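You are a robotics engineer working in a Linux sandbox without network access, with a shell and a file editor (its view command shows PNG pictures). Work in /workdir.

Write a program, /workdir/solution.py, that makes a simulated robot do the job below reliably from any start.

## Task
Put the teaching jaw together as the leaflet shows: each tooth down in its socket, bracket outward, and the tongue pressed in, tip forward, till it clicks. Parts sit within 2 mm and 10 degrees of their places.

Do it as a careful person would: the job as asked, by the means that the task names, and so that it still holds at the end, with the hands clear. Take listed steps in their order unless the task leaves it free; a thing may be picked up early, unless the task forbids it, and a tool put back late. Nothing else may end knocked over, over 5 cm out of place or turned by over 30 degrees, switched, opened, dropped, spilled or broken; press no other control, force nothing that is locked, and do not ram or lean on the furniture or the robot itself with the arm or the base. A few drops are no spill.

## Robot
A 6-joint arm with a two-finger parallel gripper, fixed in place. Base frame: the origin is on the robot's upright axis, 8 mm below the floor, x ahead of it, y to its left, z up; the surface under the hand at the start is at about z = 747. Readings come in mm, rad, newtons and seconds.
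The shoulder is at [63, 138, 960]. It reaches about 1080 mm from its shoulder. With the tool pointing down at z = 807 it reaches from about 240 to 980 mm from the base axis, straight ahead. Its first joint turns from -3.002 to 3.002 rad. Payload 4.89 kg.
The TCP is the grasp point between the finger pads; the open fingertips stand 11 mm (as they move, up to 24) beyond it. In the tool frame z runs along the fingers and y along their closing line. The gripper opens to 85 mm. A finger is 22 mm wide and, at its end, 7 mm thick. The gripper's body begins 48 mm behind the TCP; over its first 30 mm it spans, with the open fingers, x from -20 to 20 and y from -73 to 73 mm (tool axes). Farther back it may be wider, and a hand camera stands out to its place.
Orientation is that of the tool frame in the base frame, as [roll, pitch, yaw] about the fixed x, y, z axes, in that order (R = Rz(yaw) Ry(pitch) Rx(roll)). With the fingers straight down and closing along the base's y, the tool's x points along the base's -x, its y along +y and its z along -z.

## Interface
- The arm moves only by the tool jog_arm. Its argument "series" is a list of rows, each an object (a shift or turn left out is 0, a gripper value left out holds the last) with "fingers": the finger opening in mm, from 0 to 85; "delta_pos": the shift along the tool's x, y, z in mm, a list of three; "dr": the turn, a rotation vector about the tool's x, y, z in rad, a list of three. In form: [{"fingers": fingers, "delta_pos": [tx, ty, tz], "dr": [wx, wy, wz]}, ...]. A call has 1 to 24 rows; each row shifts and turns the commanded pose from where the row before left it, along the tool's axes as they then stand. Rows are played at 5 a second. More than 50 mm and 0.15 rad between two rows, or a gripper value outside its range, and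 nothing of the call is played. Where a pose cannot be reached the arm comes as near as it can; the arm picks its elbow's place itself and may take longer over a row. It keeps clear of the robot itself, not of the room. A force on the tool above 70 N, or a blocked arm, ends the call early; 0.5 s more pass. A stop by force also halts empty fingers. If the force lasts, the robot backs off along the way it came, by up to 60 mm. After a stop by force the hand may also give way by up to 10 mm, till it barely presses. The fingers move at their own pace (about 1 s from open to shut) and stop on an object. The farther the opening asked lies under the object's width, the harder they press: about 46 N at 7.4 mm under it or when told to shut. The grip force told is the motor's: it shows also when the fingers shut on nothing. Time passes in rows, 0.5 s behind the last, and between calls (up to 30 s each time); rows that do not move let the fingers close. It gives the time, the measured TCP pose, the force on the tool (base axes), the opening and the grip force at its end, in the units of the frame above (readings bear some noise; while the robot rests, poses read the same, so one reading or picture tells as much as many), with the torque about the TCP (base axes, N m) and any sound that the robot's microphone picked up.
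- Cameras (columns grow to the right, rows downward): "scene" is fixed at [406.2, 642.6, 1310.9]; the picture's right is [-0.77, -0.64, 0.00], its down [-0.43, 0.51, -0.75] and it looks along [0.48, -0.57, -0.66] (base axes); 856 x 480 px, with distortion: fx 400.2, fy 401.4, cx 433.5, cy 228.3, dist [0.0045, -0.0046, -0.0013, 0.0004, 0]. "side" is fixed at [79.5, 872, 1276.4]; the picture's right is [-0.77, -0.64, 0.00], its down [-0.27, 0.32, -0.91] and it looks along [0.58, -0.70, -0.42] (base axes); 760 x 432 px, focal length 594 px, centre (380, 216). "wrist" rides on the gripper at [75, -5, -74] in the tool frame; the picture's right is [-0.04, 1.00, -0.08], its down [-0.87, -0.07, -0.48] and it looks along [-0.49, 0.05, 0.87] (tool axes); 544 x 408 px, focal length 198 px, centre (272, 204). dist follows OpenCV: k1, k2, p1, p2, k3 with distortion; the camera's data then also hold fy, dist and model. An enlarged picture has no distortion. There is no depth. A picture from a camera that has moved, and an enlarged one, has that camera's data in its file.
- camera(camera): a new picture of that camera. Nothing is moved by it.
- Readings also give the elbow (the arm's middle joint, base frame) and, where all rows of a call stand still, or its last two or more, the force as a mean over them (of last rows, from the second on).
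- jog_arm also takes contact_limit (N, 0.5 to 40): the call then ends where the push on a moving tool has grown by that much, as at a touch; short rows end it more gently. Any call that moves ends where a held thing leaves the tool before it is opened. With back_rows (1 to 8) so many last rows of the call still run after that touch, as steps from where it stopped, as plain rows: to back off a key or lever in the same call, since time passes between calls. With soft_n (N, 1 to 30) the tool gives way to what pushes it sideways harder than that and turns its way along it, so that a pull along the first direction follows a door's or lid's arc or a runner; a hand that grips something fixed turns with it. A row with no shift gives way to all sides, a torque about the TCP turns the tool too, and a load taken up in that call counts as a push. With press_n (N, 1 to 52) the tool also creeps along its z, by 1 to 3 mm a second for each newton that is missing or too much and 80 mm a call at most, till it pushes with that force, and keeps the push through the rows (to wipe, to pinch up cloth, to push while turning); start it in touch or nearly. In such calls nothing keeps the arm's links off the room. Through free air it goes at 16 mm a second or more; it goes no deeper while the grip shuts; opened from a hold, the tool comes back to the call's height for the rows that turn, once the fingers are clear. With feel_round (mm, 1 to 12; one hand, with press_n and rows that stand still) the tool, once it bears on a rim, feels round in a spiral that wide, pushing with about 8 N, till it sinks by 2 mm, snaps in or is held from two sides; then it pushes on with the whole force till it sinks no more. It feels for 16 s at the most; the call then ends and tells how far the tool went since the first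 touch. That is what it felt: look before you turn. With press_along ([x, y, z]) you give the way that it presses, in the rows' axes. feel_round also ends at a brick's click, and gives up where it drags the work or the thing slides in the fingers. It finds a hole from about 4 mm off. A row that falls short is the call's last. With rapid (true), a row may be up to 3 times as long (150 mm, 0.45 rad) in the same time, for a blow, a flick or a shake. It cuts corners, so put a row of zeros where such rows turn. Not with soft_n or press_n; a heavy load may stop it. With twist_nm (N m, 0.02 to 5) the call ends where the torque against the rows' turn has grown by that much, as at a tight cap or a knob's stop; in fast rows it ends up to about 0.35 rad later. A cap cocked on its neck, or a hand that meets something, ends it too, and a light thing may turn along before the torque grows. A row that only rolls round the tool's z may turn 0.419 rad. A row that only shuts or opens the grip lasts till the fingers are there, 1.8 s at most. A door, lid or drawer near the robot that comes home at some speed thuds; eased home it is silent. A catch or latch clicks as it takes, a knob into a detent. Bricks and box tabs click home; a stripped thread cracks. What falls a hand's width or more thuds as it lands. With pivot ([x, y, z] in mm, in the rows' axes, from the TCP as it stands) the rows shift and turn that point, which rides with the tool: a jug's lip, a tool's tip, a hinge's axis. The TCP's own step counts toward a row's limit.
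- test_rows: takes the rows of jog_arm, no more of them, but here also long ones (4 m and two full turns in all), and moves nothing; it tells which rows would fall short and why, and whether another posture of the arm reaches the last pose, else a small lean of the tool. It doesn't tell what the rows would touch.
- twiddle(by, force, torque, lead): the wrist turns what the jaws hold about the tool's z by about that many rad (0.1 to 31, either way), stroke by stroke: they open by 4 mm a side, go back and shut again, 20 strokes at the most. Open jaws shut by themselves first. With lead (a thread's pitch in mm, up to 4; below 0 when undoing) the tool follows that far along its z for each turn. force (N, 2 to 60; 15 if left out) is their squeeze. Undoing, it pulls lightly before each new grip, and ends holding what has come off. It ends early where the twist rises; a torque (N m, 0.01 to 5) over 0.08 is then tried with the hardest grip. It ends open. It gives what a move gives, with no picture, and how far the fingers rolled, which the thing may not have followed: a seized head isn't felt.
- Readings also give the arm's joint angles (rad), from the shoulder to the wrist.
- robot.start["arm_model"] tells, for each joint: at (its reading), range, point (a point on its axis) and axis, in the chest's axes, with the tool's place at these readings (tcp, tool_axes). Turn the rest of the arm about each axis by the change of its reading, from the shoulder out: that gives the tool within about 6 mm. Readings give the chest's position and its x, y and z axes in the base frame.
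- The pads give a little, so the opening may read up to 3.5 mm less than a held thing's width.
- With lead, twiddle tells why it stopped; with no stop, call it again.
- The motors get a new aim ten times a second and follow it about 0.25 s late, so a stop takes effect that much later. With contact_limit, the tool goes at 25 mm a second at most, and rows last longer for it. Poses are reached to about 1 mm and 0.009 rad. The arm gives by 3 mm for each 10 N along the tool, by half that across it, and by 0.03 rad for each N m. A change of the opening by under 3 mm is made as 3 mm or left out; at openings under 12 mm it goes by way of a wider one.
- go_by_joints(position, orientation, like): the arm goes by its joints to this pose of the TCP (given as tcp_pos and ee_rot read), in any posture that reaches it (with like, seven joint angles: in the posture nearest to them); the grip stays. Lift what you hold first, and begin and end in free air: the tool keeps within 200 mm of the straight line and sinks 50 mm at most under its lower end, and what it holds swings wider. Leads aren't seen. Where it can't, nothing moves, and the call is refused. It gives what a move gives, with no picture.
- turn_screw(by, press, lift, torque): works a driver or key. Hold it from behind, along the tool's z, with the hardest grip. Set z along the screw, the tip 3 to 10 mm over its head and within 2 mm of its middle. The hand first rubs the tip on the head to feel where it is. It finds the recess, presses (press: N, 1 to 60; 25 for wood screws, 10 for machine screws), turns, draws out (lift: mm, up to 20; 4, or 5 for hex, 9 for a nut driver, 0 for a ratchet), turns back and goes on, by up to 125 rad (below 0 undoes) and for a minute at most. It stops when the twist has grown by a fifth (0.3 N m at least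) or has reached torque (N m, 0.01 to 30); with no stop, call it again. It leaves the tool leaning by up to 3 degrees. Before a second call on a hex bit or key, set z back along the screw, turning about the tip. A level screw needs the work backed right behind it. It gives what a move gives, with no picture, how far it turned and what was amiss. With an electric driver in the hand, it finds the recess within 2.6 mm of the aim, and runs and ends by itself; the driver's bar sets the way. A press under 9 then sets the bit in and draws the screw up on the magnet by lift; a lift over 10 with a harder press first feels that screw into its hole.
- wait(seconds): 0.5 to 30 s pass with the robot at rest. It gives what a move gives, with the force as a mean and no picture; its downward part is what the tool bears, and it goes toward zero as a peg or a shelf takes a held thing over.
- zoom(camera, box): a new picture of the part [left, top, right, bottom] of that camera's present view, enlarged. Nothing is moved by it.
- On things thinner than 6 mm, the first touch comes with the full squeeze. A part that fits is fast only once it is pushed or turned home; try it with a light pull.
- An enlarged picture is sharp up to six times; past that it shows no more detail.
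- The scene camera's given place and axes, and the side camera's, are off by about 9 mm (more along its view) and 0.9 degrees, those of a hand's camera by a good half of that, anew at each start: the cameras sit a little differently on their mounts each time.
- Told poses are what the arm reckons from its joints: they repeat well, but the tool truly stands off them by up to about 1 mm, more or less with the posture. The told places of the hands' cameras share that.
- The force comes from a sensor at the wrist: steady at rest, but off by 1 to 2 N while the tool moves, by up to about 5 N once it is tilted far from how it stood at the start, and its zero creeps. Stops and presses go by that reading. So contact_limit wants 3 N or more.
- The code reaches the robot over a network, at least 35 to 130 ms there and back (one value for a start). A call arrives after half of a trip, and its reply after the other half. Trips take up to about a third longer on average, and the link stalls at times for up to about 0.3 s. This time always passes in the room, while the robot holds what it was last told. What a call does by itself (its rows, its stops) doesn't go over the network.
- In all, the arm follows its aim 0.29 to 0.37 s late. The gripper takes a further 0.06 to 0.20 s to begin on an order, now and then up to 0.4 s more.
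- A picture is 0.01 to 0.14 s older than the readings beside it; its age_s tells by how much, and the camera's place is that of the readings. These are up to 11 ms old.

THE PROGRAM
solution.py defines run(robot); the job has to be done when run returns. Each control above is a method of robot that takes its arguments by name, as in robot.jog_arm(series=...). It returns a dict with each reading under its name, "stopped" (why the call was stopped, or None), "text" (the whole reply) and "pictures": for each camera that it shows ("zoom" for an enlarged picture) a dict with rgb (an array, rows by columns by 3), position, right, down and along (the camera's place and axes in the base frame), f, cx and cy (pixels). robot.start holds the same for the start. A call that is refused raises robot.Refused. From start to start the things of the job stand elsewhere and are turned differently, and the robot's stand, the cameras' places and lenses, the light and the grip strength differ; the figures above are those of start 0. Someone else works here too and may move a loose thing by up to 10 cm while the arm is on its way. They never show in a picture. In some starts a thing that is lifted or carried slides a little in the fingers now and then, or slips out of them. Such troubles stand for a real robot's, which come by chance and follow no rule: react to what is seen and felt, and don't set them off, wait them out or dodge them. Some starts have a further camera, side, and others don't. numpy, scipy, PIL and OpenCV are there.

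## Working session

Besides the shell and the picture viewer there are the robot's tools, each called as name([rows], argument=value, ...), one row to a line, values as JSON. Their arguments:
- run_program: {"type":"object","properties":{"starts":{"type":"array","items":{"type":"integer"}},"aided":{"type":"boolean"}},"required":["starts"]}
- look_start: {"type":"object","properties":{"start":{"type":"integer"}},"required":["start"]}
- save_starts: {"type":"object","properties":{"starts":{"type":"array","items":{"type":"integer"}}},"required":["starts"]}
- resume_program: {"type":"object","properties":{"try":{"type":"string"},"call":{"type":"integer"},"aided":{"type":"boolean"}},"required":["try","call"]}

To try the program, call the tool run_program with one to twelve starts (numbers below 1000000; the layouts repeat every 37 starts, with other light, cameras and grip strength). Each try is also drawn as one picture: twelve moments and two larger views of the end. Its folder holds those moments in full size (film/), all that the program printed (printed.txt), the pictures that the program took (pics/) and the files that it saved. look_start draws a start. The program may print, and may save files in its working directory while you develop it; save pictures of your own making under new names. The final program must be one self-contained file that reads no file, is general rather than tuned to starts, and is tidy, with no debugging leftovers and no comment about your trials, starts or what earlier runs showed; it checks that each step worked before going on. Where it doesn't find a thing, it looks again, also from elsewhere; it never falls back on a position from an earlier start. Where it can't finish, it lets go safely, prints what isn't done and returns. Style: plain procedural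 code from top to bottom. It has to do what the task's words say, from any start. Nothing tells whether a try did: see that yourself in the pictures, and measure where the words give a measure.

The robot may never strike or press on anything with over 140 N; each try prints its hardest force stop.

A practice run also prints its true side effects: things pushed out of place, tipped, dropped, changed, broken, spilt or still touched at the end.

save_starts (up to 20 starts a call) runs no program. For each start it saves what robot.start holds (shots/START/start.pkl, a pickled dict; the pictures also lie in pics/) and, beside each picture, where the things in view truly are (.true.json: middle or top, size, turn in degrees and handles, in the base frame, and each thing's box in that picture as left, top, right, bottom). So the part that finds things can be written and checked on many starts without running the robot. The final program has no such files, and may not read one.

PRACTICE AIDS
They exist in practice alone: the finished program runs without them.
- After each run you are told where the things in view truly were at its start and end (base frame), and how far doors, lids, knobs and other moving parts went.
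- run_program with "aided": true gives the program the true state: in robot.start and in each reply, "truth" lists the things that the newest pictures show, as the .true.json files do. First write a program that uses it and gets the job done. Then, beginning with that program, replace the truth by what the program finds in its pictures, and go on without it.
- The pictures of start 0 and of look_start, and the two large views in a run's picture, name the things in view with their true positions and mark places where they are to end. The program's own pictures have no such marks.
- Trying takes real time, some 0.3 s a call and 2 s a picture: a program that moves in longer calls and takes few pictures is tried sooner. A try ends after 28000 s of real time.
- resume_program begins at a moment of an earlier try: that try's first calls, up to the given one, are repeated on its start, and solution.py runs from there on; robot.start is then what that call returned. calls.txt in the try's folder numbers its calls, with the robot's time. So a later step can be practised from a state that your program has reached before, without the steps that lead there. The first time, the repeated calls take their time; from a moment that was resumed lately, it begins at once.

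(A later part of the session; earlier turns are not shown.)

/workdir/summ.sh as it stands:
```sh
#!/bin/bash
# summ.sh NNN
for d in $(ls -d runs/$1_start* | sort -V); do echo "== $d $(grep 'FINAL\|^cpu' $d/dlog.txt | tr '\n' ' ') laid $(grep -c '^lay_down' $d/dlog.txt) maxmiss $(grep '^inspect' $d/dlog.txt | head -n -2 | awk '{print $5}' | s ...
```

```bash
cd /workdir && cat src/p8_plan.py src/p9_do.py src/p10_run.py
```

```text
# ---------------------------------------------------------------- planning

REGRASP_COST = 8.0


def pinch(points):
    """The width, its middle and a cost for each set of points, given from the fingertips."""
    beyond = np.maximum(abs(points[..., 0]) - 11, abs(points[..., 2] + 18) - 18)
    sides = np.array([points[..., 1], -points[..., 1]])
    inner, held, outer = (np.where(beyond < margin, sides, -99) for margin in (-3.5, -0.5, 2.5))
    ends = held.max(-1)
    width = ends.sum(0)
    touch = np.exp((held - ends[..., None]).clip(-9, 0) / 0.4)
    spots = np.einsum("snp,npk->snk", touch / touch.sum(-1, keepdims=True), points[..., ::2])
    skew = norm(spots[0] - spots[1]) / np.maximum(width, 1)
    wedge, brink = (outer.max(-1).sum(0) - width) / 6, (width - inner.max(-1).sum(0)) / 6
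    holds = (skew < 0.45) & (wedge < 0.4) & (brink < 1) & (width > 9) & (width < 76)
    cost = 20 * skew ** 2 + 10 * wedge + 6 * np.minimum(brink, 0.6)
    return width, (ends[0] - ends[1]) / 2, np.where(holds, cost, np.inf)


def grasps(part):
    """Tool poses with a level closing line that hold the part, its widths there, and costs."""
    skin = bare_skin(part.kind, part.T)
    foot = np.r_[middle_of(part)[:2], apply(part.T, S.models[part.kind].crown)[:, 2].min()]
    upright = abs(part.T[2, 2]) > 0.7
    along = heading(part.T[:, 1 if upright or part.kind == "tongue" else 2])
    pitch, lift, aside = grid(np.linspace(-1.14, 1.14, 13), [1.3, 2.5, 5, 8, 12, 16],
                              [-30, -22, -14, -7, -3, 0, 3, 7, 14, 22, 30]).T
    found = []
    for yaw in along + np.arange(18) * np.pi / 18:
        R = rot_z(yaw) @ rot_y(pitch) @ DOWN
        tips = (foot + np.outer(aside - 7 * np.sin(pitch), flat(yaw))
                + np.outer(lift + 9.7 * abs(np.sin(pitch)), UP))
        width, middle, cost = pinch((skin - tips[:, None]) @ R)
        x, y, z = abs(R[0, :, 1] @ part.T[:3, :3])
        cost += 3 * np.arccos(min(max(x, y), 1)) + 0.5 * x + 1.5 * pitch ** 2 + 0.06 * abs(aside)
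        Ts = pose(R, tips + middle[:, None] * R[..., 1] - tip_reach(width - 3)[:, None] * R[..., 2])
        for flip in (np.eye(4), np.diag([-1, -1, 1, 1])):
            good = np.isfinite(cost) & reachable(moved(Ts @ flip, 40 * UP))
            found.append((Ts[good] @ flip, width[good], cost[good]))
    return map(np.concatenate, zip(*found))


def tightness(gap):
    return np.where(gap < 0, np.inf, np.interp(gap, [0, 1, 2, 5], [12, 3, 1, 0]))


def insertions(kind, in_hand, width, room):
    """Where a part may be let go over its seats (seat, height), and the costs for each hold."""
    heights = [0] if kind == "tongue" else S.size * np.array([5, 9, 13, 17, 21])
    options = [(seat, height) for seat in empty_seats(kind) for height in heights]
    costs = []
    for seat, height in options:
        Ts = moved(seat_pose(seat), height * UP) @ inv(in_hand)
        gap = np.minimum(clearance(room, Ts, width - 1), clearance(room, Ts, width + 6))
        gap[~reachable(moved(Ts, (40 - height) * UP))] = -1
        costs.append(tightness(gap) + 5 * (1 + Ts[:, 2, 2]) + (height / 12) ** 2)
    return options, np.array(costs)


def best_grasp(part):
    """The grasp that has room at the part and, if it can be, at the part's seat too."""
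    room = room_map(S.parts)
    Ts, width, cost = grasps(part)
    if not len(Ts):
        return None
    spares = np.array([5.5, 8, 14])
    tight = np.array([tightness(clearance(room, Ts, width + spare)) for spare in spares])
    cost += tight.min(0) + 3 * ramp((Ts @ S.eye)[:, 2, 3] - S.table, 70, 30)
    for T in S.failed:
        cost += 4 * ramp(norm(Ts[:, :3, 3] - T[:3, 3]), 12, 0) * (Ts[:, :3, 1] @ T[:3, 1]) ** 8
    order = np.argsort(cost)[:np.isfinite(cost).sum()]
    best = None
    for batch in (order[i:i + 200] for i in range(0, len(order), 200)):
        if best and cost[batch[0]] > best.cost:
            break
        onward = insertions(part.kind, inv(Ts[batch]) @ part.T, width[batch], room)[1].min(0)
        total = cost[batch] + np.minimum(onward, REGRASP_COST * (1 + S.detours))
        i = batch[total.argmin()]
        if not best or total.min() < best.cost:
            best = Record(T=Ts[i], width=width[i], cost=total.min(), risk=cost[i],
                          opening=width[i] + spares[tight[:, i].argmin()])
    return best


def touches(point, room):
    """Tool poses that set the shut fingertips on the point, and their costs."""
    yaw, lean = grid(np.arange(0, 6.2, 0.26), [0, 0.1, 0.2, 0.35, 0.5, 0.7, 0.9]).T
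    R = rot(np.outer(lean, np.cross(flat(heading(point)), UP))) @ rot_z(yaw) @ DOWN
    Ts = pose(R, point - tip_reach(0) * R[..., 2])
    gap = np.where(reachable(moved(Ts, 30 * UP)), clearance(room, Ts, 0), -1)
    return Ts, tightness(gap) + 10 * lean + 0.1 * abs(joints_for(Ts)[:, 5])


def best_drag(part):
    """Where to set the fingertips on a lying part, and the shift that gives it most room."""
    room, skin = room_map(other_than(part)), bare_skin(part.kind, part.T)
    Ts, cost = touches(skin[skin[:, 2] > skin[:, 2].max() - 1].mean(0), room)
    level = ((skin[:, 2] - S.table) // 2 + 1).astype(int).clip(0, len(room) - 1)
    inward, best = flat(heading(S.shoulder - skin[0])), (np.inf,)
    for angle, length in grid(np.arange(0, 6.2, 0.2), [20, 45]):
        shift = length * flat(angle)
        gaps = room[(level, *cells_of(skin + np.linspace(0 * UP, shift, 8)[:, None]))] / 2
        rubbing = (gaps == 0).mean(1).max()
        total = (cost + tightness(clearance(room, moved(Ts, shift), 0)) + 200 * rubbing
                 - np.minimum(gaps[-1], 30).mean() - min(gaps[-1].min(), 25) - 0.1 * shift @ inward)
        if total.min() < best[0]:
            best = (total.min(), Ts[total.argmin()], shift)
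    if len(best) == 1:
        raise Setback(f"the hand cannot get at a loose {part.kind}")
    return best[1:]


def free_place():
    """A place on the bare table near the jaw, well within reach."""
    centre = S.corner + [*np.divide(MAP_SHAPE, 2), 0]
    pic = look(centre - 130 * flat(heading(centre)), 200, UP, 400)
    bare = (norm(cv2.blur(pic.hue, (5, 5)) - S.table_hue) < 0.15) & np.isfinite(pic.light)
    bare = (from_above([pic], [bare], 0)[0] > 0.5) & (height_map(other_than(S.held)) == 0)
    space = cv2.distanceTransform(bare.astype(np.uint8), cv2.DIST_L2, 5)
    spots = centre + grid(np.arange(-240, 60, 5), np.arange(-250, 251, 5), [0])
    merit = (np.minimum(space[cells_of(spots)], 95) - 0.05 * norm(spots - centre)
             - 0.3 * np.maximum(abs(norm((spots - S.shoulder)[:, :2]) - 570) - 90, 0))
    return spots[merit.argmax()]


def resting_pose(part):
    """A tool pose that sets the held part on the table, ready for a better grasp."""
    spot = free_place()
    yaw, pitch = grid(np.arange(0, 6.2, 0.2), np.linspace(-1.14, 1.14, 25)).T
    Ts = pose(rot_z(yaw) @ rot_y(pitch) @ DOWN, spot)
    skin = apply(Ts @ S.in_hand, S.models[part.kind].skin[::5])
    fingers = arm_balls(Ts, S.opening)[0][:, :len(FINGER), 2].min(1)
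    Ts = moved(Ts, spot - np.c_[skin.mean(1)[:, :2], np.minimum(skin[..., 2].min(1), fingers - 1)])
    axis = (Ts @ S.in_hand)[:, :3, 2]
    cost = tightness(clearance(room_map(other_than(part)), Ts, S.opening + 12)) + pitch ** 2
    cost += 3 * ramp((Ts @ S.eye)[:, 2, 3] - S.table, 70, 30)
    if part.kind == "tongue":
        cost += 10 * np.arccos(axis[:, 2].clip(-1, 1))
    else:
        cost += 10 * abs(axis[:, 2] - 0.14) + 2 * abs(axis @ flat(heading(spot)))
    if not np.isfinite(cost.min()):
        raise Setback("there is no place to lay a part down")
    return Ts[cost.argmin()]


# ---------------------------------------------------------------- handling the parts

def lower(T, step=4):
    """Goes to the pose, stopping at a touch; tells how much too high the hand ends."""
    glide(T, step, contact_limit=7)
    return S.tool[2, 3] - T[2, 3]


def feel_down(T):
    """Goes down gently till the fingers touch what is expected at the pose."""
    if lower(moved(T, 5 * UP), 5) < 3:
        lower(moved(T, -11 * UP), 1.5)


def holding():
    return S.held is not None and S.opening > S.squeeze + 2.5


def let_go():
    S.held = None
    set_fingers(S.opening + 8)
    glide(raised(S.tool, 40), 8)


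def glance(part):
    pic = photo(middle_of(part), S.models[part.kind].view)
    classify(pic)
    return pic


def offset(kind, T, place):
    """How far a part at T is shifted and turned from a place."""
    middle = S.models[kind].middle
    return apply(T, middle) - apply(place, middle), norm(turn_of(T[:3, :3] @ place[:3, :3].T))


def pick(part, grasp):
    """Takes the part and lifts it."""
    hover = raised(grasp.T, max(S.table + 110 - grasp.T[2, 3], 45))
    travel(hover, grasp.opening)
    pic = glance(part)
    blank(pic, other_than(part))
    seen = fit([pic], part.kind, part.T, (2, 2, 0.1, 0.01, 0.01, 0.05))
    shift, turn = offset(part.kind, seen, part.T)
    if agreement([pic], part.kind, seen) < 0.5 or norm(shift) > 2.5 or turn > 0.15:
        S.parts = other_than(part)
        again = measure(middle_of(part), [part.kind])
        if not again or norm(middle_of(again) - middle_of(part)) > 2:
            return False
        part, shift = again, middle_of(again) - middle_of(part)
        travel(hover, grasp.opening)
    T = moved(grasp.T, shift * [0.5, 0.5, 0])
    S.failed.append(T)
    if lower(moved(T, 35 * UP), 5) > 4 or lower(T) > 2.5:
        raise Setback(f"the hand met something on its way to the {part.kind}")
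    S.squeeze = max(grasp.width - 10, 0)
    set_fingers(S.squeeze)
    S.held, S.in_hand = part, inv(grasp.T) @ part.T
    glide(moved(S.tool, 36 * UP), 5)
    if not holding():
        raise Setback(f"the fingers missed the {part.kind}")
    S.failed.pop()
    return True


def check_hold(part):
    """Measures how the part sits in the fingers; tells whether that is much as it was.

    A crown lies in the fingers' shadow, so a tooth is measured by its root.
    """
    pic, model = glance(part), S.models[part.kind]
    if ROOT in model.pieces:
        red, blue = np.moveaxis(pic.hue - S.white, -1, 0)
        root = ramp(blue, -0.1, -0.2) * ramp(red + blue, 0.4, 0.25) + 0 * pic.light
        pic.maps[..., ROOT], pic.maps[..., CROWN] = root, 1 - root
        near_root = apply(part.T, np.vstack([model.pieces[ROOT] + d for d in grid(*[[-8, 8]] * 3)]))
        pic.maps[~covered(pic, [near_root])] = pic.maps[..., BRACKET] = np.nan
    ray = unit(middle_of(part) - camera_of(pic)[:3, 3])
    aslant = unit(np.cross(ray, S.tool[:3, 1]))
    axes = np.column_stack([ray, np.cross(aslant, ray), aslant])
    seen = fit([pic], part.kind, part.T, (0.1, 0.2, 0.6, 0.02, 0.02, 0.005), axes)
    shift, turn = offset(part.kind, seen, part.T)
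    part.T, S.in_hand = seen, inv(S.tool) @ seen
    return norm(shift) < 2.5 and turn < 0.12


def check_jaw():
    """Makes sure of where the jaw stands; gives a picture of it."""
    pic = look(S.jaw[:3, 3], 115, UP, 230)
    if not fit_jaw([pic], S.jaw, False):
        find_jaw()
        pic = look(S.jaw[:3, 3], 115, UP, 230)
    S.ground = height_map([])
    return pic


def check_seated():
    """Makes sure that no seated part has come out again."""
    pic = check_jaw()
    classify(pic)
    blank(pic, loose())
    for part in (part for part in S.parts if part.seat is not None):
        core = (bare_skin(part.kind, part.T) + middle_of(part)) / 2
        shown = sample(pic.maps, project(pic, core))[:, list(S.models[part.kind].pieces)].sum(1)
        if np.mean(shown < 0.3) > 0.7:
            S.busy = part
            raise Setback(f"a seated {part.kind} no longer shows")


def jaw_unmoved(seat):
    """Whether the sockets round the seat show where they were, past the held part."""
    pic = photo(seat_pose(seat)[:3, 3], 90)
    pic.light[covered(pic, [apply(S.held.T, S.models[S.held.kind].skin)])] = np.nan
    return match_jaw(pic, S.jaw, 2, 1)[0] > 0.1


def hover_over_seat(part):
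    """Holds the part over the seat with most room; gives the seat and the height to let go at."""
    room = room_map(other_than(part))
    for _ in range(4):
        options, costs = insertions(part.kind, S.in_hand[None], S.opening + 1.5, room)
        if not np.isfinite(costs.min()):
            break
        seat, height = options[costs.argmin()]
        travel(raised(seat_pose(seat) @ inv(S.in_hand), 72))
        if check_hold(part):
            return seat, height
    return None, None


def insert(part):
    """Lowers the held part into a seat of its kind and lets go; gives that seat, or None."""
    depth = S.models[part.kind].depth
    for sidestep in (0, 4, -4):
        seat, height = hover_over_seat(part)
        if seat is not None and (sidestep > 0 or not jaw_unmoved(seat)):
            check_jaw()
            seat, height = hover_over_seat(part)
        if seat is None:
            break
        T = seat_pose(seat) @ inv(S.in_hand)
        T = moved(T, sidestep * np.cross(T[:3, 1], UP))
        glide(raised(T, 68))
        if lower(moved(T, (depth + 8) * UP), 5) < 3:
            if height + lower(moved(T, height * UP), 2.5) < depth - 4:
                let_go()
                return seat
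        glide(raised(S.tool, 40), 8)
    return None


def lay_down(part):
    """Sets the held part on the table and measures how it has come to rest."""
    T = resting_pose(part)
    travel(raised(T, 85))
    if lower(moved(T, 15 * UP), 5) > 3:
        raise Setback("the hand met something over the table")
    lower(T, 2.5)
    let_go()
    S.parts = other_than(part)
    measure(middle_of(part), [part.kind])


def press(part, force):
    """Pushes on the part's top with shut fingers, up to that force; tells whether it clicked."""
    Ts, cost = touches(apply(part.T, S.models[part.kind].top * UP), room_map(other_than(part)))
    if not np.isfinite(cost.min()):
        return False
    T = Ts[np.argmin(cost + abs(Ts[:, :3, 0] @ part.T[:3, 0]))]
    travel(raised(T, 25), 0)
    S.heard, idle = "", S.force[2]
    feel_down(T)
    for _ in range(30):
        if "snap" in S.heard or S.force[2] - idle > force or S.tool[2, 3] < T[2, 3] - 10:
            break
        glide(moved(S.tool, -1.5 * UP))
    glide(raised(S.tool, 50), 6)
    return "snap" in S.heard


def drag(part):
    """Slides a part that cannot be grasped into the open, with shut fingers on its top."""
    T, shift = best_drag(part)
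    travel(raised(T, 70), 0)
    feel_down(T)
    glide(moved(S.tool, shift), 4, contact_limit=18)
    glide(raised(S.tool, 45), 8)
    S.parts = other_than(part)
    measure(middle_of(part) + 0.7 * shift, [part.kind])


def inspect(part, seat):
    """Measures a part in or near the seat; tells by how far it misses it."""
    place, model = seat_pose(seat), S.models[part.kind]
    spot, outward = apply(place, model.middle), -place[:3, 1]
    pics = close_looks(spot, other_than(part), [UP + 0.9 * outward, UP - 0.6 * outward], model.view)
    seen = best_fit(pics, part.kind, spot, place[:3, :3] @ rot_z([0, np.pi]), 2)
    shift, turn = offset(part.kind, seen.T, place)
    part.T = seen.T
    if seen.score < 0.4 or turn > np.radians(10):
        return np.inf
    return max(abs(shift[2]), norm(shift) - ARM_ERROR)


def settle(part, seat):
    """Checks a part that is in its seat, and presses it home where it needs that."""
    miss = inspect(part, seat)
    if part.kind == "tongue" and miss < 6:
        S.clicked = press(part, 56) or S.clicked
        miss = inspect(part, seat) if S.clicked else np.inf
    elif TOLERANCE < miss < 12:
        press(part, 12)
        miss = inspect(part, seat)
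    if miss > TOLERANCE:
        raise Setback(f"the {part.kind} did not go home")
    part.seat, part.T = seat, seat_pose(seat)


def seat_under(part):
    """The empty seat in which a loose part already stands, if any."""
    for seat in empty_seats(part.kind):
        shift, turn = offset(part.kind, part.T, seat_pose(seat))
        if norm(shift) < 4 and turn < np.radians(10):
            return seat
    return None


def urgency(part):
    """Parts that have fallen on the jaw come first, then those that need room at the seat."""
    failures = sum(norm(T[:3, 3] - middle_of(part)) < 40 for T in S.failed)
    return failures // 3, norm(middle_of(part) - S.jaw[:3, 3]) > 110, sunk(part.kind, part.T)


def fill_seat(kind):
    """Brings one part of this kind into its seat, or else a step nearer to that."""
    if not loose(kind):
        raise Setback(f"no loose {kind} was found")
    S.busy = part = min(loose(kind), key=urgency)
    seat = seat_under(part)
    if seat is None or S.tried.count(seat) % 3 == 2:
        grasp = best_grasp(part)
        if not grasp or grasp.risk > 8 + 5 * S.detours and not sunk(kind, part.T):
            S.detours += 1
            S.failed.append(part.T)
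            return drag(part)
        if not pick(part, grasp):
            return None
        S.busy = part = S.held
        S.clicked, seat = False, insert(part)
        if seat is None:
            S.detours += 1
            return lay_down(part)
    S.tried.append(seat)
    settle(part, seat)
    S.busy, S.detours = None, 0
    return check_seated()


def free_hand():
    """Leaves the hand empty and in free air."""
    try:
        note(S.robot.wait(seconds=1))
        if holding():
            lay_down(S.held)
    except Setback:
        if holding():
            lower(moved(S.tool, (S.table - S.tool[2, 3]) * UP), 5)
            let_go()
    S.held = None
    rise(max(-headroom(S.tool[None])[0], 0) + 10)


# ---------------------------------------------------------------- the job

def wake(robot):
    """Takes the robot's measures from its first readings."""
    vars(S).update(robot=robot, parts=[], racks=[], held=None, busy=None, heard="", leaflet=None,
                   jaw=None, white=None, surveys=0, detours=0, failed=[], tried=[], clicked=False,
                   mount=np.eye(4), shoulder=np.zeros(3), size=0.95, table=742.0)
    note(robot.start)
    joints = np.delete(robot.start["joint angles"], 2)
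    S.shoulder = S.tool[:3, 3] - tool_at(joints[None])[0, :3, 3]
    S.lens = robot.camera(camera="wrist")["pictures"]["wrist"]
    S.eye = inv(S.tool) @ told_pose(S.lens)


def take_stock():
    """Finds the jaw and every part that is not known yet."""
    S.parts = other_than(S.busy)
    if S.white is None:
        find_jaw()
        S.models = {kind: model_of(**shape) for kind, shape in KIT.items()}
        S.corner = np.r_[S.jaw[:2, 3] - np.divide(MAP_SHAPE, 2), S.table]
    else:
        check_jaw()
    for _ in range(3):
        survey()
        if not any(map(lack, KIT)):
            break


def run(robot):
    wake(robot)
    in_order, setbacks = False, 0
    for _ in range(90):
        to_do = [kind for kind in KIT if empty_seats(kind)]
        if not to_do or setbacks > 16:
            break
        try:
            if not in_order:
                free_hand()
                take_stock()
            fill_seat(to_do[0])
            in_order = True
        except Setback as setback:
            print(f"Looking again, since {setback}.")
            in_order, setbacks = False, setbacks + 1
    try:
        free_hand()
    except Setback as setback:
        print(f"The hand could not be drawn back: {setback}.")
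    left = [SEATS[seat].kind for seat in empty_seats()]
    print("Not in place: " + ", ".join(left) if left else "The jaw is put together.")
```

```bash
cd /workdir && cat src/devtail.py src/hooks.py rp.py ed.py; ./summ.sh 019 150 30
```

```text
# ======== development hooks
import pickle, time, copy, traceback
np.set_printoptions(precision=1, suppress=True, linewidth=200)
LOG = []; _develop = develop; _run = run; _note = note; TRUTH = []
def snap():
    return copy.deepcopy({k: v for k, v in vars(S).items() if k not in ('robot', 'lens', 'models', 'ground', 'fronts')})
def develop(shot):
    pic = _develop(shot); pic.n = len(LOG)
    LOG.append(dict(S=snap(), shot={k: v for k, v in shot.items() if k != 'rgb'}, who=[f.name for f in traceback.extract_stack()][-7:-1], truth=list(TRUTH), call=Spy.calls))
    return pic
class Spy:
    calls = 0
    def __init__(self, robot): self.r = robot; self.start = robot.start; self.Refused = robot.Refused
    def __getattr__(self, name):
        def call(**kw):
            out = getattr(self.r, name)(**kw); Spy.calls += 1
            if out.get('truth'): TRUTH[:] = out['truth']
            return out
        return call
def true_error(kind, T):
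    if not TRUTH: return ''
    sk = S.models[kind].skin; c = apply(T, (sk.min(0) + sk.max(0)) / 2)
    t = min([t for t in TRUTH if 'jaw' not in t['name']] or TRUTH, key=lambda t: norm(t['centre'] - c))
    tilt = np.degrees(np.arccos(T[2, 2].clip(-1, 1)))
    return '%s d%s tilt %d/%d %s' % ('' if kind in t['name'] else 'WRONG ' + t['name'], c - t['centre'], tilt, t['tilt'], 'yaw %d' % np.degrees(wrap(heading(T[:, 0]) - np.radians(t['yaw']))) if t['tilt'] < 25 else '')
_identify = identify
def identify(pics, spot, kinds):
    t = time.process_time(); p = _identify(pics, spot, kinds)
    dlog('  ident #%d' % pics[0].n, spot, p and '%s %.2f %s' % (p.kind, p.score, true_error(p.kind, p.T)), '%.1fs' % (time.process_time() - t))
    LOG[pics[0].n]['ident'] = (spot, kinds, [q.n for q in pics], copy.deepcopy(p))
    return p
DL = []
def dlog(*a): DL.append(' '.join(str(x) for x in a))
#HOOKS
def run(robot):
    t = time.process_time()
    try: _run(Spy(robot))
    except Exception: print(traceback.format_exc()[-900:]); dlog(traceback.format_exc())
    finally:
        pickle.dump(dict(log=LOG, S=snap(), truth=robot.start.get('truth')), open('log.pkl', 'wb'))
        dlog('cpu %.0f pics %d calls %d' % (time.process_time() - t, len(LOG), Spy.calls))
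        if robot.start.get('truth') and S.jaw is not None:
            j = robot.start['truth'][0]; dlog('jaw err', apply(S.jaw, np.array([0, -1.8, -25.9]) * S.size) - j['centre'], 'size %.1f' % (S.size * 225 - j['size'][0]), 'table %.1f' % (S.table - j['foot_top_z'][0]), 'lack', [lack(k) for k in KIT])
        open('dlog.txt', 'w').write('\n'.join(DL) + '\n')
def _wrap(name, after):
    f = globals()[name]
    def g(*a, **k):
        t = time.process_time(); c = Spy.calls; n = len(LOG)
        before = copy.deepcopy(a[0]) if a and isinstance(a[0], Record) and hasattr(a[0], 'kind') else None
        try: r = f(*a, **k)
        except Setback as e:
            dlog('  !', name, 'c%d #%d' % (c, n), str(e)[:150]); raise
        s = after(r, a, before)
        if s: dlog(name, 'c%d #%d' % (c, n), s, '%.1fs' % (time.process_time() - t))
        return r
    globals()[name] = g
def _deg(x): return int(round(np.degrees(x)))
def _lean(T): return _deg(np.arccos(np.clip(-T[2, 2], -1, 1)))
def _off(kind, T, place):
    s, t = offset(kind, T, place); return '%s %ddeg' % (s, _deg(t))
_wrap('best_grasp', lambda r, a, b: '%s %s tilt %d: ' % (b.kind, middle_of(b), 180 - _lean(b.T)) + ('None' if r is None else 'cost %.1f lean %d w %.1f +%.0f y%s z%s at %s' % (r.cost, _lean(r.T), r.width, r.opening - r.width, (inv(b.T) @ r.T)[:3, 1], (inv(b.T) @ r.T)[:3, 2], apply(inv(b.T) @ r.T, tip_reach(r.width) * UP))))
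_wrap('lower', lambda r, a, b: 'short %.1f F%s' % (r, S.force) if abs(r) > 1 else '')
_wrap('insert', lambda r, a, b: 'seat %s lean %d rel %s' % (r, _lean(S.tool), r is not None and _off(b.kind, a[0].T, seat_pose(r))))
_wrap('inspect', lambda r, a, b: 'miss %.1f score %.2f %s | seen %s | seat %s' % (r, _BF[0].score, _off(b.kind, a[0].T, seat_pose(a[1])), true_error(b.kind, a[0].T), true_error(b.kind, seat_pose(a[1]))))
_BF = [None]
_wrap('best_fit', lambda r, a, b: _BF.__setitem__(0, r))
_wrap('press', lambda r, a, b: '%s heard%s' % (r, ' '.join(S.heard.split())))
_wrap('lay_down', lambda r, a, b: 'done')
_wrap('pick', lambda r, a, b: '' if r else 'MOVED')
_wrap('settle', lambda r, a, b: '')
_wrap('survey', lambda r, a, b: 'lack %s racks %d' % ([lack(k) for k in KIT], len(S.racks)))
_JW = [None]
def _jaw(r, a, b):
    old, _JW[0] = _JW[0], S.jaw
    if not r: return 'FAILED'
    if old is not None and (norm(S.jaw[:3, 3] - old[:3, 3]) > 0.7 or abs(heading((inv(old) @ S.jaw)[:, 0])) > 0.008): return 'moved %s %.1fdeg' % (S.jaw[:3, 3] - old[:3, 3], np.degrees(heading((inv(old) @ S.jaw)[:, 0])))
_wrap('fit_jaw', _jaw)

def _tip(kind, T):
    return true_error(kind, T)
_wrap('check_hold', lambda r, a, b: '%s | was %s | now %s | open %.1f' % (_off(b.kind, a[0].T, b.T), true_error(b.kind, b.T), true_error(b.kind, a[0].T), S.opening))
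_wrap('jaw_unmoved', lambda r, a, b: '' if r else 'NO')
_wrap('best_drag', lambda r, a, b: 'lean %d shift %s' % (_lean(r[0]), r[1]))

_rr = _run
def _run(robot):
    try: _rr(robot)
    finally:
        if TRUTH:
            look(S.jaw[:3, 3], 115, UP, 230); j = [t for t in TRUTH if 'jaw' in t['name']][0]; a = np.radians(j['yaw']); out = []
            J = pose(rot_z(a), j['centre']) @ moved(np.eye(4), np.array([0, 1.8, 25.9]) * S.size)
            for s in SEATS:
                sk = S.models[s.kind].skin; T = J @ pose(s.T[:3, :3], S.size * s.T[:3, 3]); c = apply(T, (sk.min(0) + sk.max(0)) / 2)
                t = min([t for t in TRUTH if s.kind in t['name']] or [j], key=lambda t: norm(t['centre'] - c))
                out.append((norm(t['centre'] - c), abs(np.degrees(wrap(heading(T[:, 0]) - np.radians(t['yaw'])))), t['tilt']))
            dlog('FINAL worst mm, yaw, tilt', np.max(out, 0))
import core,pickle,glob,time,sys,copy
from core import *
from mont import mont
from sh import folder
np.set_printoptions(precision=2,suppress=True,linewidth=190)
class Run:
    def __init__(s,name):
        s.dir=folder(name); d=pickle.load(open(s.dir+'/log.pkl','rb')); s.log=d['log']; s.end=d['S']; s.truth=d['truth']; s.name=name
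        s.files=sorted(glob.glob(s.dir+'/pics/*_zoom.png'),key=lambda f:int(f.split('/')[-1].split('_')[0]))[-len(s.log):]
    def state(s,n=None,ground=True):
        vars(S).update(copy.deepcopy(s.end if n is None else s.log[n]['S']))
        S.models={k:model_of(**v) for k,v in KIT.items()}
        if ground and hasattr(S,'corner') and S.jaw is not None: S.ground=height_map([])
    def pic(s,n):
        L=s.log[n]; S.tool,S.opening=L['S']['tool'],L['S']['opening']
        rgb=cv2.imread(s.files[n])[:,:,::-1]; p=develop(dict(L['shot'],rgb=rgb)); p.rgb=rgb; p.n=n; return p
def draw(pic,kind=None,T=None,im=None,gain=True):
    if im is None:
        im=pic.rgb[:,:,::-1].copy()
        if gain: im=np.clip(im*(240/max(np.percentile(im,99.5),120)),0,255).astype(np.uint8)
    if kind:
        for c,_,uv in outlines(pic,kind,T): cv2.polylines(im,[np.round(uv*16).astype(np.int32)],True,[(0,0,255),(255,0,255),(0,255,0),(0,255,255)][c],1,cv2.LINE_AA,4)
    return im
def poly(im,pic,P,c=(0,255,255)): cv2.polylines(im,[np.round(project(pic,P)*16).astype(np.int32)],True,c,1,cv2.LINE_AA,4); return im
def mapim(pic):
    m=pic.maps; im=np.nan_to_num(m[...,:4])@np.array([[255,255,255],[0,200,255],[255,60,0],[60,0,160]]); im[np.isnan(m[...,0])]=(0,70,0); return im.clip(0,255).astype(np.uint8)
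def terr(truth,kind,T):
    sk=S.models[kind].skin; c=apply(T,(sk.min(0)+sk.max(0))/2); t=min([t for t in truth if 'jaw' not in t['name']],key=lambda t:norm(t['centre']-c)); return t,c-t['centre']
import glob,re
def sub(old,new):
    hits=[f for f in glob.glob('/workdir/src/p[0-9]*_*.py') if old in open(f).read()]
    assert len(hits)==1 and open(hits[0]).read().count(old)==1,(hits,old)
    s=open(hits[0]).read().replace(old,new); open(hits[0],'w').write(s)
def func(name,new):
    """replace a whole top-level function"""
    for f in glob.glob('/workdir/src/p[0-9]*_*.py'):
        s=open(f).read(); m=re.search(r'^def %s\(.*?(?=^\S|\Z)'%name,s.replace('\ndef %s('%name,'\ndef %s('%name),re.S|re.M)
        if m:
            open(f,'w').write(s[:m.start()]+(new.strip('\n')+'\n\n\n' if new else '')+s[m.end():]); return
    raise KeyError(name)
== runs/019_start2 FINAL worst mm, yaw, tilt [2.3 1.9 3. ] cpu 126 pics 278 calls 891  laid 1 maxmiss 0.6
  ! insert c141 #66 stopped in row 24: the held thing left the tool; the commanded pose is now the measured one
  ! pick c164 #76 stopped in row 8: the held thing left the tool; the commanded pose is now the measured one
best_drag c421 #153 lean 40 shift [-42.4  15.1   0. ] 0.5s
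best_drag c432 #156 lean 40 shift [-44.5   6.4   0. ] 0.5s
best_drag c443 #159 lean 40 shift [-44.5   6.4   0. ] 0.5s
best_drag c497 #174 lean 40 shift [-44.5   6.4   0. ] 0.6s
best_drag c509 #177 lean 40 shift [-44.5   6.4   0. ] 0.6s
best_drag c520 #180 lean 29 shift [-44.5   6.4   0. ] 0.6s
best_drag c532 #183 lean 29 shift [-44.5   6.4   0. ] 0.5s
best_drag c544 #186 lean 29 shift [-44.5   6.4   0. ] 0.6s
best_drag c556 #189 lean 29 shift [-44.5   6.4   0. ] 0.6s
best_drag c568 #192 lean 29 shift [-44.5   6.4   0. ] 0.5s
best_drag c580 #195 lean 29 shift [-44.5   6.4   0. ] 0.6s
best_drag c592 #198 lean 29 shift [-44.5   6.4   0. ] 0.5s
best_drag c604 #201 lean 29 shift [-44.5   6.4   0. ] 0.5s
  ! pick c616 #204 the fingers missed the incisor
  ident #212 [1087.5   17.7  756.8] large molar 0.56 WRONG model tongue d[320.8 -59.3 -48.7] tilt 4/0 yaw 88 3.0s
best_drag c655 #218 lean 29 shift [-44.5   6.4   0. ] 0.6s
best_drag c668 #221 lean 29 shift [-44.5   6.4   0. ] 0.6s
best_drag c681 #224 lean 29 shift [-44.5   6.4   0. ] 0.6s
best_drag c694 #227 lean 29 shift [-44.5   6.4   0. ] 0.6s
best_drag c707 #230 lean 29 shift [-44.5   6.4   0. ] 0.5s
best_drag c720 #233 lean 29 shift [-44.5   6.4   0. ] 0.5s
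best_drag c733 #236 lean 29 shift [-44.5   6.4   0. ] 0.6s
best_drag c746 #239 lean 29 shift [-44.5   6.4   0. ] 0.6s
best_drag c759 #242 lean 29 shift [-44.5   6.4   0. ] 0.5s
  ! pick c772 #245 the fingers missed the incisor
jaw_unmoved c830 #263 NO 0.0s
== runs/019_start6 FINAL worst mm, yaw, tilt [266.  174.1  83. ] cpu 1676 pics 1838 calls 4006  laid 0 maxmiss 
  ident #399 [1067.5   33.6  759.1] large molar 0.56 WRONG model tongue d[344.3 -36.1 -45.6] tilt 15/0 yaw -85 3.1s
  ident #498 [998.9 494.8 759.6] large molar 0.57 WRONG premolar d[279.1 147.1   5.7] tilt 21/80  3.5s
  ! survey c1103 #502 the arm fell short of its aim
  ident #854 [1070.7   11.7  760.3] large molar 0.52 WRONG model tongue d[352.  -57.  -29.9] tilt 60/0 yaw 95 3.1s
  ident #857 [1067.7  -20.4  759.5] large molar 0.67 WRONG model tongue d[349.5 -87.6 -24.7] tilt 50/0 yaw 171 2.7s
  ident #860 [1075.7   42.1  760.3] large molar 0.54 WRONG model tongue d[343.1 -41.9 -46.1] tilt 5/0 yaw -90 2.9s
  ident #1050 [481.1 545.  759.2] premolar 0.52 WRONG large molar d[ 2.4  4.1 -8.8] tilt 8/0 yaw 12 2.7s
  ident #1280 [639.3 611.3 759.9] premolar 0.52 WRONG canine tooth d[ -1.1 -18.1 -15.9] tilt 28/0 yaw 92 2.9s
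  ident #1656 [1120.7   42.5  760.2] large molar 0.60 WRONG model tongue d[393.5 -23.6 -19.6] tilt 45/0 yaw -163 3.5s
== runs/019_start11 FINAL worst mm, yaw, tilt [1.5 4.4 3. ] cpu 63 pics 177 calls 518  laid 1 maxmiss 0.8
== runs/019_start15 FINAL worst mm, yaw, tilt [268.7  83.    1. ] cpu 142 pics 374 calls 951  laid 1 maxmiss 0.7
best_drag c363 #132 lean 40 shift [ 12.7 -15.5   0. ] 0.4s
best_drag c420 #147 lean 40 shift [  9.4 -17.7   0. ] 0.4s
best_drag c451 #156 lean 40 shift [  9.4 -17.7   0. ] 0.5s
best_drag c483 #165 lean 40 shift [  5.7 -19.2   0. ] 0.5s
  ! best_drag c494 #168 the hand cannot get at a loose incisor
  ! best_drag c530 #184 the hand cannot get at a loose incisor
  ! best_drag c564 #200 the hand cannot get at a loose incisor
  ! best_drag c588 #210 the hand cannot get at a loose incisor
  ! best_drag c610 #220 the hand cannot get at a loose incisor
  ! best_drag c632 #230 the hand cannot get at a loose incisor
  ! best_drag c656 #240 the hand cannot get at a loose incisor
  ! best_drag c690 #256 the hand cannot get at a loose incisor
  ident #266 [1096.6   38.7  746.9] large molar 0.59 WRONG model tongue d[324.4 -57.3 -25.5] tilt 50/0 yaw 78 2.9s
  ! best_drag c732 #275 the hand cannot get at a loose incisor
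  ! best_drag c760 #288 the hand cannot get at a loose incisor
  ! best_drag c800 #307 the hand cannot get at a loose incisor
  ! best_drag c824 #317 the hand cannot get at a loose incisor
  ! best_drag c846 #327 the hand cannot get at a loose incisor
  ! best_drag c868 #337 the hand cannot get at a loose incisor
  ! best_drag c890 #347 the hand cannot get at a loose incisor
  ! best_drag c924 #363 the hand cannot get at a loose incisor
  ! best_drag c947 #373 the hand cannot get at a loose incisor
== runs/019_start16 FINAL worst mm, yaw, tilt [1.3 3.4 1. ] cpu 61 pics 176 calls 524  laid 2 maxmiss 0.7
  ! best_drag c330 #120 the hand cannot get at a loose incisor
== runs/019_start20 FINAL worst mm, yaw, tilt [266.1  95.    3. ] cpu 226 pics 411 calls 1085  laid 0 maxmiss 0.6
best_drag c476 #187 lean 40 shift [-19.8   2.8   0. ] 0.6s
best_drag c489 #190 lean 40 shift [-19.8   2.8   0. ] 0.6s
best_drag c502 #193 lean 40 shift [-19.8   2.8   0. ] 0.6s
best_drag c555 #208 lean 40 shift [-20.   -1.2   0. ] 0.6s
best_drag c567 #211 lean 40 shift [-20.   -1.2   0. ] 0.6s
best_drag c579 #214 lean 40 shift [-20.   -1.2   0. ] 0.6s
best_drag c591 #217 lean 40 shift [-20.   -1.2   0. ] 0.5s
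best_drag c603 #220 lean 40 shift [-20.   -1.2   0. ] 0.5s
best_drag c615 #223 lean 40 shift [-20.   -1.2   0. ] 0.5s
best_drag c627 #226 lean 40 shift [-20.   -1.2   0. ] 0.6s
best_drag c639 #229 lean 40 shift [-20.   -1.2   0. ] 0.6s
best_drag c651 #232 lean 40 shift [-20.   -1.2   0. ] 0.5s
best_drag c664 #235 lean 40 shift [-20.   -1.2   0. ] 0.6s
best_drag c677 #238 lean 40 shift [-20.   -1.2   0. ] 0.6s
best_drag c690 #241 lean 40 shift [-20.   -1.2   0. ] 0.6s
best_drag c703 #244 lean 40 shift [-19.3  -5.1   0. ] 0.6s
  ! best_drag c716 #247 the hand cannot get at a loose incisor
  ! best_drag c738 #257 the hand cannot get at a loose incisor
  ! best_drag c760 #267 the hand cannot get at a loose incisor
  ! best_drag c782 #277 the hand cannot get at a loose incisor
  ! best_drag c806 #287 the hand cannot get at a loose incisor
  ! best_drag c828 #297 the hand cannot get at a loose incisor
  ! best_drag c850 #307 the hand cannot get at a loose incisor
  ! best_drag c879 #320 the hand cannot get at a loose incisor
  ! best_drag c901 #330 the hand cannot get at a loose incisor
  ! best_drag c925 #340 the hand cannot get at a loose incisor
  ! best_drag c948 #350 the hand cannot get at a loose incisor
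  ! best_drag c971 #360 the hand cannot get at a loose incisor
  ! best_drag c993 #370 the hand cannot get at a loose incisor
  ! best_drag c1015 #380 the hand cannot get at a loose incisor
== runs/019_start28 FINAL worst mm, yaw, tilt [1.7 3.5 1. ] cpu 55 pics 162 calls 485  laid 1 maxmiss 1.3
== runs/019_start29 FINAL worst mm, yaw, tilt [2.  2.3 4. ] cpu 66 pics 184 calls 549  laid 1 maxmiss 0.6
  ! insert c213 #85 stopped in row 1: the held thing left the tool; the commanded pose is now the measured one
  ! insert c351 #127 stopped in row 11: the held thing left the tool; the commanded pose is now the measured one
== runs/019_start31 FINAL worst mm, yaw, tilt [296.8  67.    2. ] cpu 411 pics 759 calls 1744  laid 1 maxmiss 1.1
pick c309 #138 MOVED 0.3s
best_drag c530 #204 lean 20 shift [-42.4  15.1   0. ] 0.7s
  ! pick c541 #207 the fingers missed the incisor
  ! best_drag c632 #248 the hand cannot get at a loose incisor
  ! best_drag c882 #359 the hand cannot get at a loose incisor
  ! best_drag c1217 #517 the hand cannot get at a loose incisor
  ! best_drag c1452 #625 the hand cannot get at a loose incisor
  ! best_drag c1584 #687 the hand cannot get at a loose incisor
  ! best_drag c1650 #718 the hand cannot get at a loose incisor
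== runs/019_start33 FINAL worst mm, yaw, tilt [2.2 4.4 0. ] cpu 77 pics 206 calls 607  laid 1 maxmiss 0.6
best_drag c357 #129 lean 20 shift [-40.4 -19.9   0. ] 0.4s
best_drag c389 #138 lean 20 shift [-40.4 -19.9   0. ] 0.4s
  ! pick c400 #141 stopped in row 1: the held thing left the tool; the commanded pose is now the measured one
  ! pick c453 #161 stopped in row 1: the held thing left the tool; the commanded pose is now the measured one
best_drag c480 #172 lean 20 shift [-40.4 -19.9   0. ] 0.5s
  ! pick c511 #180 the fingers missed the incisor
== runs/019_start36 FINAL worst mm, yaw, tilt [263.9 174.    3. ] cpu 176 pics 373 calls 1024  laid 3 maxmiss 0.9
  ! pick c343 #126 the fingers missed the incisor
best_drag c371 #137 lean 40 shift [  5.7 -19.2   0. ] 0.4s
best_drag c424 #150 lean 40 shift [  3.9 -44.8   0. ] 0.5s
best_drag c501 #171 lean 40 shift [  3.9 -44.8   0. ] 0.5s
best_drag c556 #186 lean 40 shift [  3.9 -44.8   0. ] 0.6s
best_drag c568 #189 lean 40 shift [  3.9 -44.8   0. ] 0.6s
best_drag c580 #192 lean 40 shift [  3.9 -44.8   0. ] 0.6s
best_drag c592 #195 lean 40 shift [  3.9 -44.8   0. ] 0.6s
best_drag c604 #198 lean 40 shift [  3.9 -44.8   0. ] 0.6s
best_drag c616 #201 lean 40 shift [  3.9 -44.8   0. ] 0.5s
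best_drag c628 #204 lean 40 shift [  3.9 -44.8   0. ] 0.5s
best_drag c640 #207 lean 40 shift [  3.9 -44.8   0. ] 0.6s
best_drag c652 #210 lean 40 shift [  3.9 -44.8   0. ] 0.6s
  ! best_drag c664 #213 the hand cannot get at a loose incisor
  ! best_drag c686 #223 the hand cannot get at a loose incisor
  ! best_drag c710 #233 the hand cannot get at a loose incisor
  ! best_drag c732 #243 the hand cannot get at a loose incisor
  ! best_drag c756 #253 the hand cannot get at a loose incisor
  ! best_drag c778 #263 the hand cannot get at a loose incisor
  ! best_drag c800 #273 the hand cannot get at a loose incisor
  ident #280 [319.7 237.  747.8] large molar 0.53 WRONG small molar d[-270.4  -26.4  -51.4] tilt 6/0 yaw 10 2.8s
  ! best_drag c835 #289 the hand cannot get at a loose incisor
  ! best_drag c857 #299 the hand cannot get at a loose incisor
  ! best_drag c881 #309 the hand cannot get at a loose incisor
  ! best_drag c903 #319 the hand cannot get at a loose incisor
  ! best_drag c925 #329 the hand cannot get at a loose incisor
  ! best_drag c947 #339 the hand cannot get at a loose incisor
  ! best_drag c969 #349 the hand cannot get at a loose incisor
  ! best_drag c991 #359 the hand cannot get at a loose incisor
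  ! best_drag c1020 #372 the hand cannot get at a loose incisor
```

```bash
cd /workdir && grep -n "incisor" runs/019_start2/dlog.txt | cut -c1-200 | head -20; sed -n '/best_drag c421/,/best_drag c520/p' runs/019_start2/dlog.txt | cut -c1-200; sed -n '420,432p' runs/019_start2/calls.txt | cut -c1-330
```

```text
5:  ident #29 [727.3 124.4 791.8] incisor 0.90  d[ 0.1  0.6 -0.1] tilt 1/0 yaw 0 0.4s
7:  ident #35 [544.3 212.6 756.2] incisor 0.85  d[-0.4 -0.1  0.2] tilt 83/83  0.5s
13:  ident #53 [677.3 568.2 791.6] incisor 0.87  d[ 0.9  0.3 -0. ] tilt 1/0 yaw -1 0.3s
16:  ident #62 [822.2 690.7 756.4] incisor 0.76  d[-0.8 -0.2  0.3] tilt 83/83  0.5s
70:best_grasp c400 #147 incisor [554.8 210.5 753.3] tilt 83: cost 5.1 lean 44 w 19.7 +14 y[-0.2  0.9  0.3] z[ 0.6  0.4 -0.7] at [-1.8  0.4  4.5] 1.5s
74:best_grasp c421 #153 incisor [834.4 687.6 753.4] tilt 83: None 1.0s
77:  ident #153 [804.7 698.2 753.4] incisor 0.79  d[-0.1 -0.6  0.2] tilt 83/83  0.1s
78:best_grasp c432 #156 incisor [833.1 689.3 753.4] tilt 83: None 1.1s
81:  ident #156 [801.9 693.7 753.4] incisor 0.78  d[-0.2 -0.3  0.1] tilt 82/83  0.2s
82:best_grasp c443 #159 incisor [833.  689.6 753.3] tilt 83: None 1.1s
86:  ident #159 [801.9 694.1 753.3] incisor 0.78  d[-0.7 -0.9  0.2] tilt 83/83  0.1s
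87:best_grasp c454 #162 incisor [726.4 124.5 792.4] tilt 1: cost 2.1 lean 11 w 19.4 +14 y[0. 1. 0.] z[-0.2  0.  -1. ] at [ 5.5 -0.7  4.1] 1.9s
92:best_grasp c476 #168 incisor [677.2 568.1 792.5] tilt 2: cost 2.4 lean 22 w 16.1 +14 y[ 1. -0. -0.] z[-0.   0.4 -0.9] at [-0.2 -0.3 19.4] 1.9s
96:best_grasp c497 #174 incisor [832.5 690.  753.4] tilt 83: None 1.3s
100:  ident #174 [801.3 694.5 753.4] incisor 0.78  d[-0.9 -0.6  0.5] tilt 82/83  0.2s
101:best_grasp c509 #177 incisor [832.3 690.4 753.7] tilt 83: None 1.3s
104:  ident #177 [801.1 694.9 753.7] incisor 0.80  d[-0.4 -0.8  0.1] tilt 81/83  0.2s
105:best_grasp c520 #180 incisor [830.7 689.7 753.8] tilt 82: None 1.3s
108:  ident #180 [799.5 694.1 753.8] incisor 0.79  d[-0.2 -0.6  0.3] tilt 82/83  0.2s
109:best_grasp c532 #183 incisor [830.9 689.9 753.9] tilt 82: None 1.3s
best_drag c421 #153 lean 40 shift [-42.4  15.1   0. ] 0.5s
lower c423 #153 short 13.4 F[1.2 0.1 1.3] 0.0s
  ident #153 [804.7 698.2 753.4] incisor 0.79  d[-0.1 -0.6  0.2] tilt 83/83  0.1s
best_grasp c432 #156 incisor [833.1 689.3 753.4] tilt 83: None 1.1s
best_drag c432 #156 lean 40 shift [-44.5   6.4   0. ] 0.5s
lower c434 #156 short 13.7 F[2.  0.8 0.7] 0.0s
  ident #156 [801.9 693.7 753.4] incisor 0.78  d[-0.2 -0.3  0.1] tilt 82/83  0.2s
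best_grasp c443 #159 incisor [833.  689.6 753.3] tilt 83: None 1.1s
best_drag c443 #159 lean 40 shift [-44.5   6.4   0. ] 0.5s
lower c444 #159 short -1.0 F[2.3 0.6 0.1] 0.0s
lower c445 #159 short 13.8 F[2.  0.7 0.4] 0.0s
  ident #159 [801.9 694.1 753.3] incisor 0.78  d[-0.7 -0.9  0.2] tilt 83/83  0.1s
best_grasp c454 #162 incisor [726.4 124.5 792.4] tilt 1: cost 2.1 lean 11 w 19.4 +14 y[0. 1. 0.] z[-0.2  0.  -1. ] at [ 5.5 -0.7  4.1] 1.9s
check_hold c463 #163 [ 0.5  0.7 -0.4] 1deg | was  d[-0.9 -0.2 -0.9] tilt 0/2 yaw -1 | now  d[-0.3  0.4 -1.3] tilt 0/2 yaw -2 | open 17.9 0.0s
lower c467 #165 short 1.1 F[0.5 0.  0. ] 0.0s
insert c461 #163 seat 3 lean 12 rel [-0.4 -0.3  5.8] 0deg 0.5s
inspect c470 #165 miss 0.1 score 0.79 [ 0.2 -0.4 -0.1] 2deg | seen  d[ 0.2 -0.4 -0.4] tilt 2/0 yaw 0 | seat  d[-0.3  0.2 -0.3] tilt 0/0 yaw 0 0.2s
best_grasp c476 #168 incisor [677.2 568.1 792.5] tilt 2: cost 2.4 lean 22 w 16.1 +14 y[ 1. -0. -0.] z[-0.   0.4 -0.9] at [-0.2 -0.3 19.4] 1.9s
check_hold c484 #169 [ 0.7 -0.1 -0.2] 1deg | was  d[-1.2  0.3 -0.4] tilt 0/1 yaw -2 | now  d[-0.3  0.1 -0.5] tilt 1/1 yaw -1 | open 16.4 0.0s
insert c482 #169 seat 1 lean 20 rel [-0.1  0.  13.1] 1deg 0.4s
inspect c491 #171 miss 0.0 score 0.81 [ 0.4 -0.1  0. ] 2deg | seen  d[-0.3  0.5 -0.2] tilt 2/0 yaw 1 | seat  d[-1.   0.7 -0.3] tilt 0/0 yaw 0 0.2s
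best_grasp c497 #174 incisor [832.5 690.  753.4] tilt 83: None 1.3s
best_drag c497 #174 lean 40 shift [-44.5   6.4   0. ] 0.6s
lower c499 #174 short -1.1 F[2.2 0.9 0.1] 0.0s
lower c500 #174 short 12.6 F[2.3 0.6 0.5] 0.0s
  ident #174 [801.3 694.5 753.4] incisor 0.78  d[-0.9 -0.6  0.5] tilt 82/83  0.2s
best_grasp c509 #177 incisor [832.3 690.4 753.7] tilt 83: None 1.3s
best_drag c509 #177 lean 40 shift [-44.5   6.4   0. ] 0.6s
lower c511 #177 short 13.5 F[2.1 0.  0.4] 0.0s
  ident #177 [801.1 694.9 753.7] incisor 0.80  d[-0.4 -0.8  0.1] tilt 81/83  0.2s
best_grasp c520 #180 incisor [830.7 689.7 753.8] tilt 82: None 1.3s
best_drag c520 #180 lean 29 shift [-44.5   6.4   0. ] 0.6s
420 800.9 s jog_arm
421 801.0 s zoom
422 806.2 s jog_arm
423 809.5 s jog_arm
424 811.5 s jog_arm
425 814.7 s jog_arm
426 816.6 s jog_arm
427 819.2 s jog_arm
428 819.3 s zoom
429 823.3 s jog_arm
430 823.4 s zoom
431 826.4 s jog_arm
432 826.5 s zoom
```

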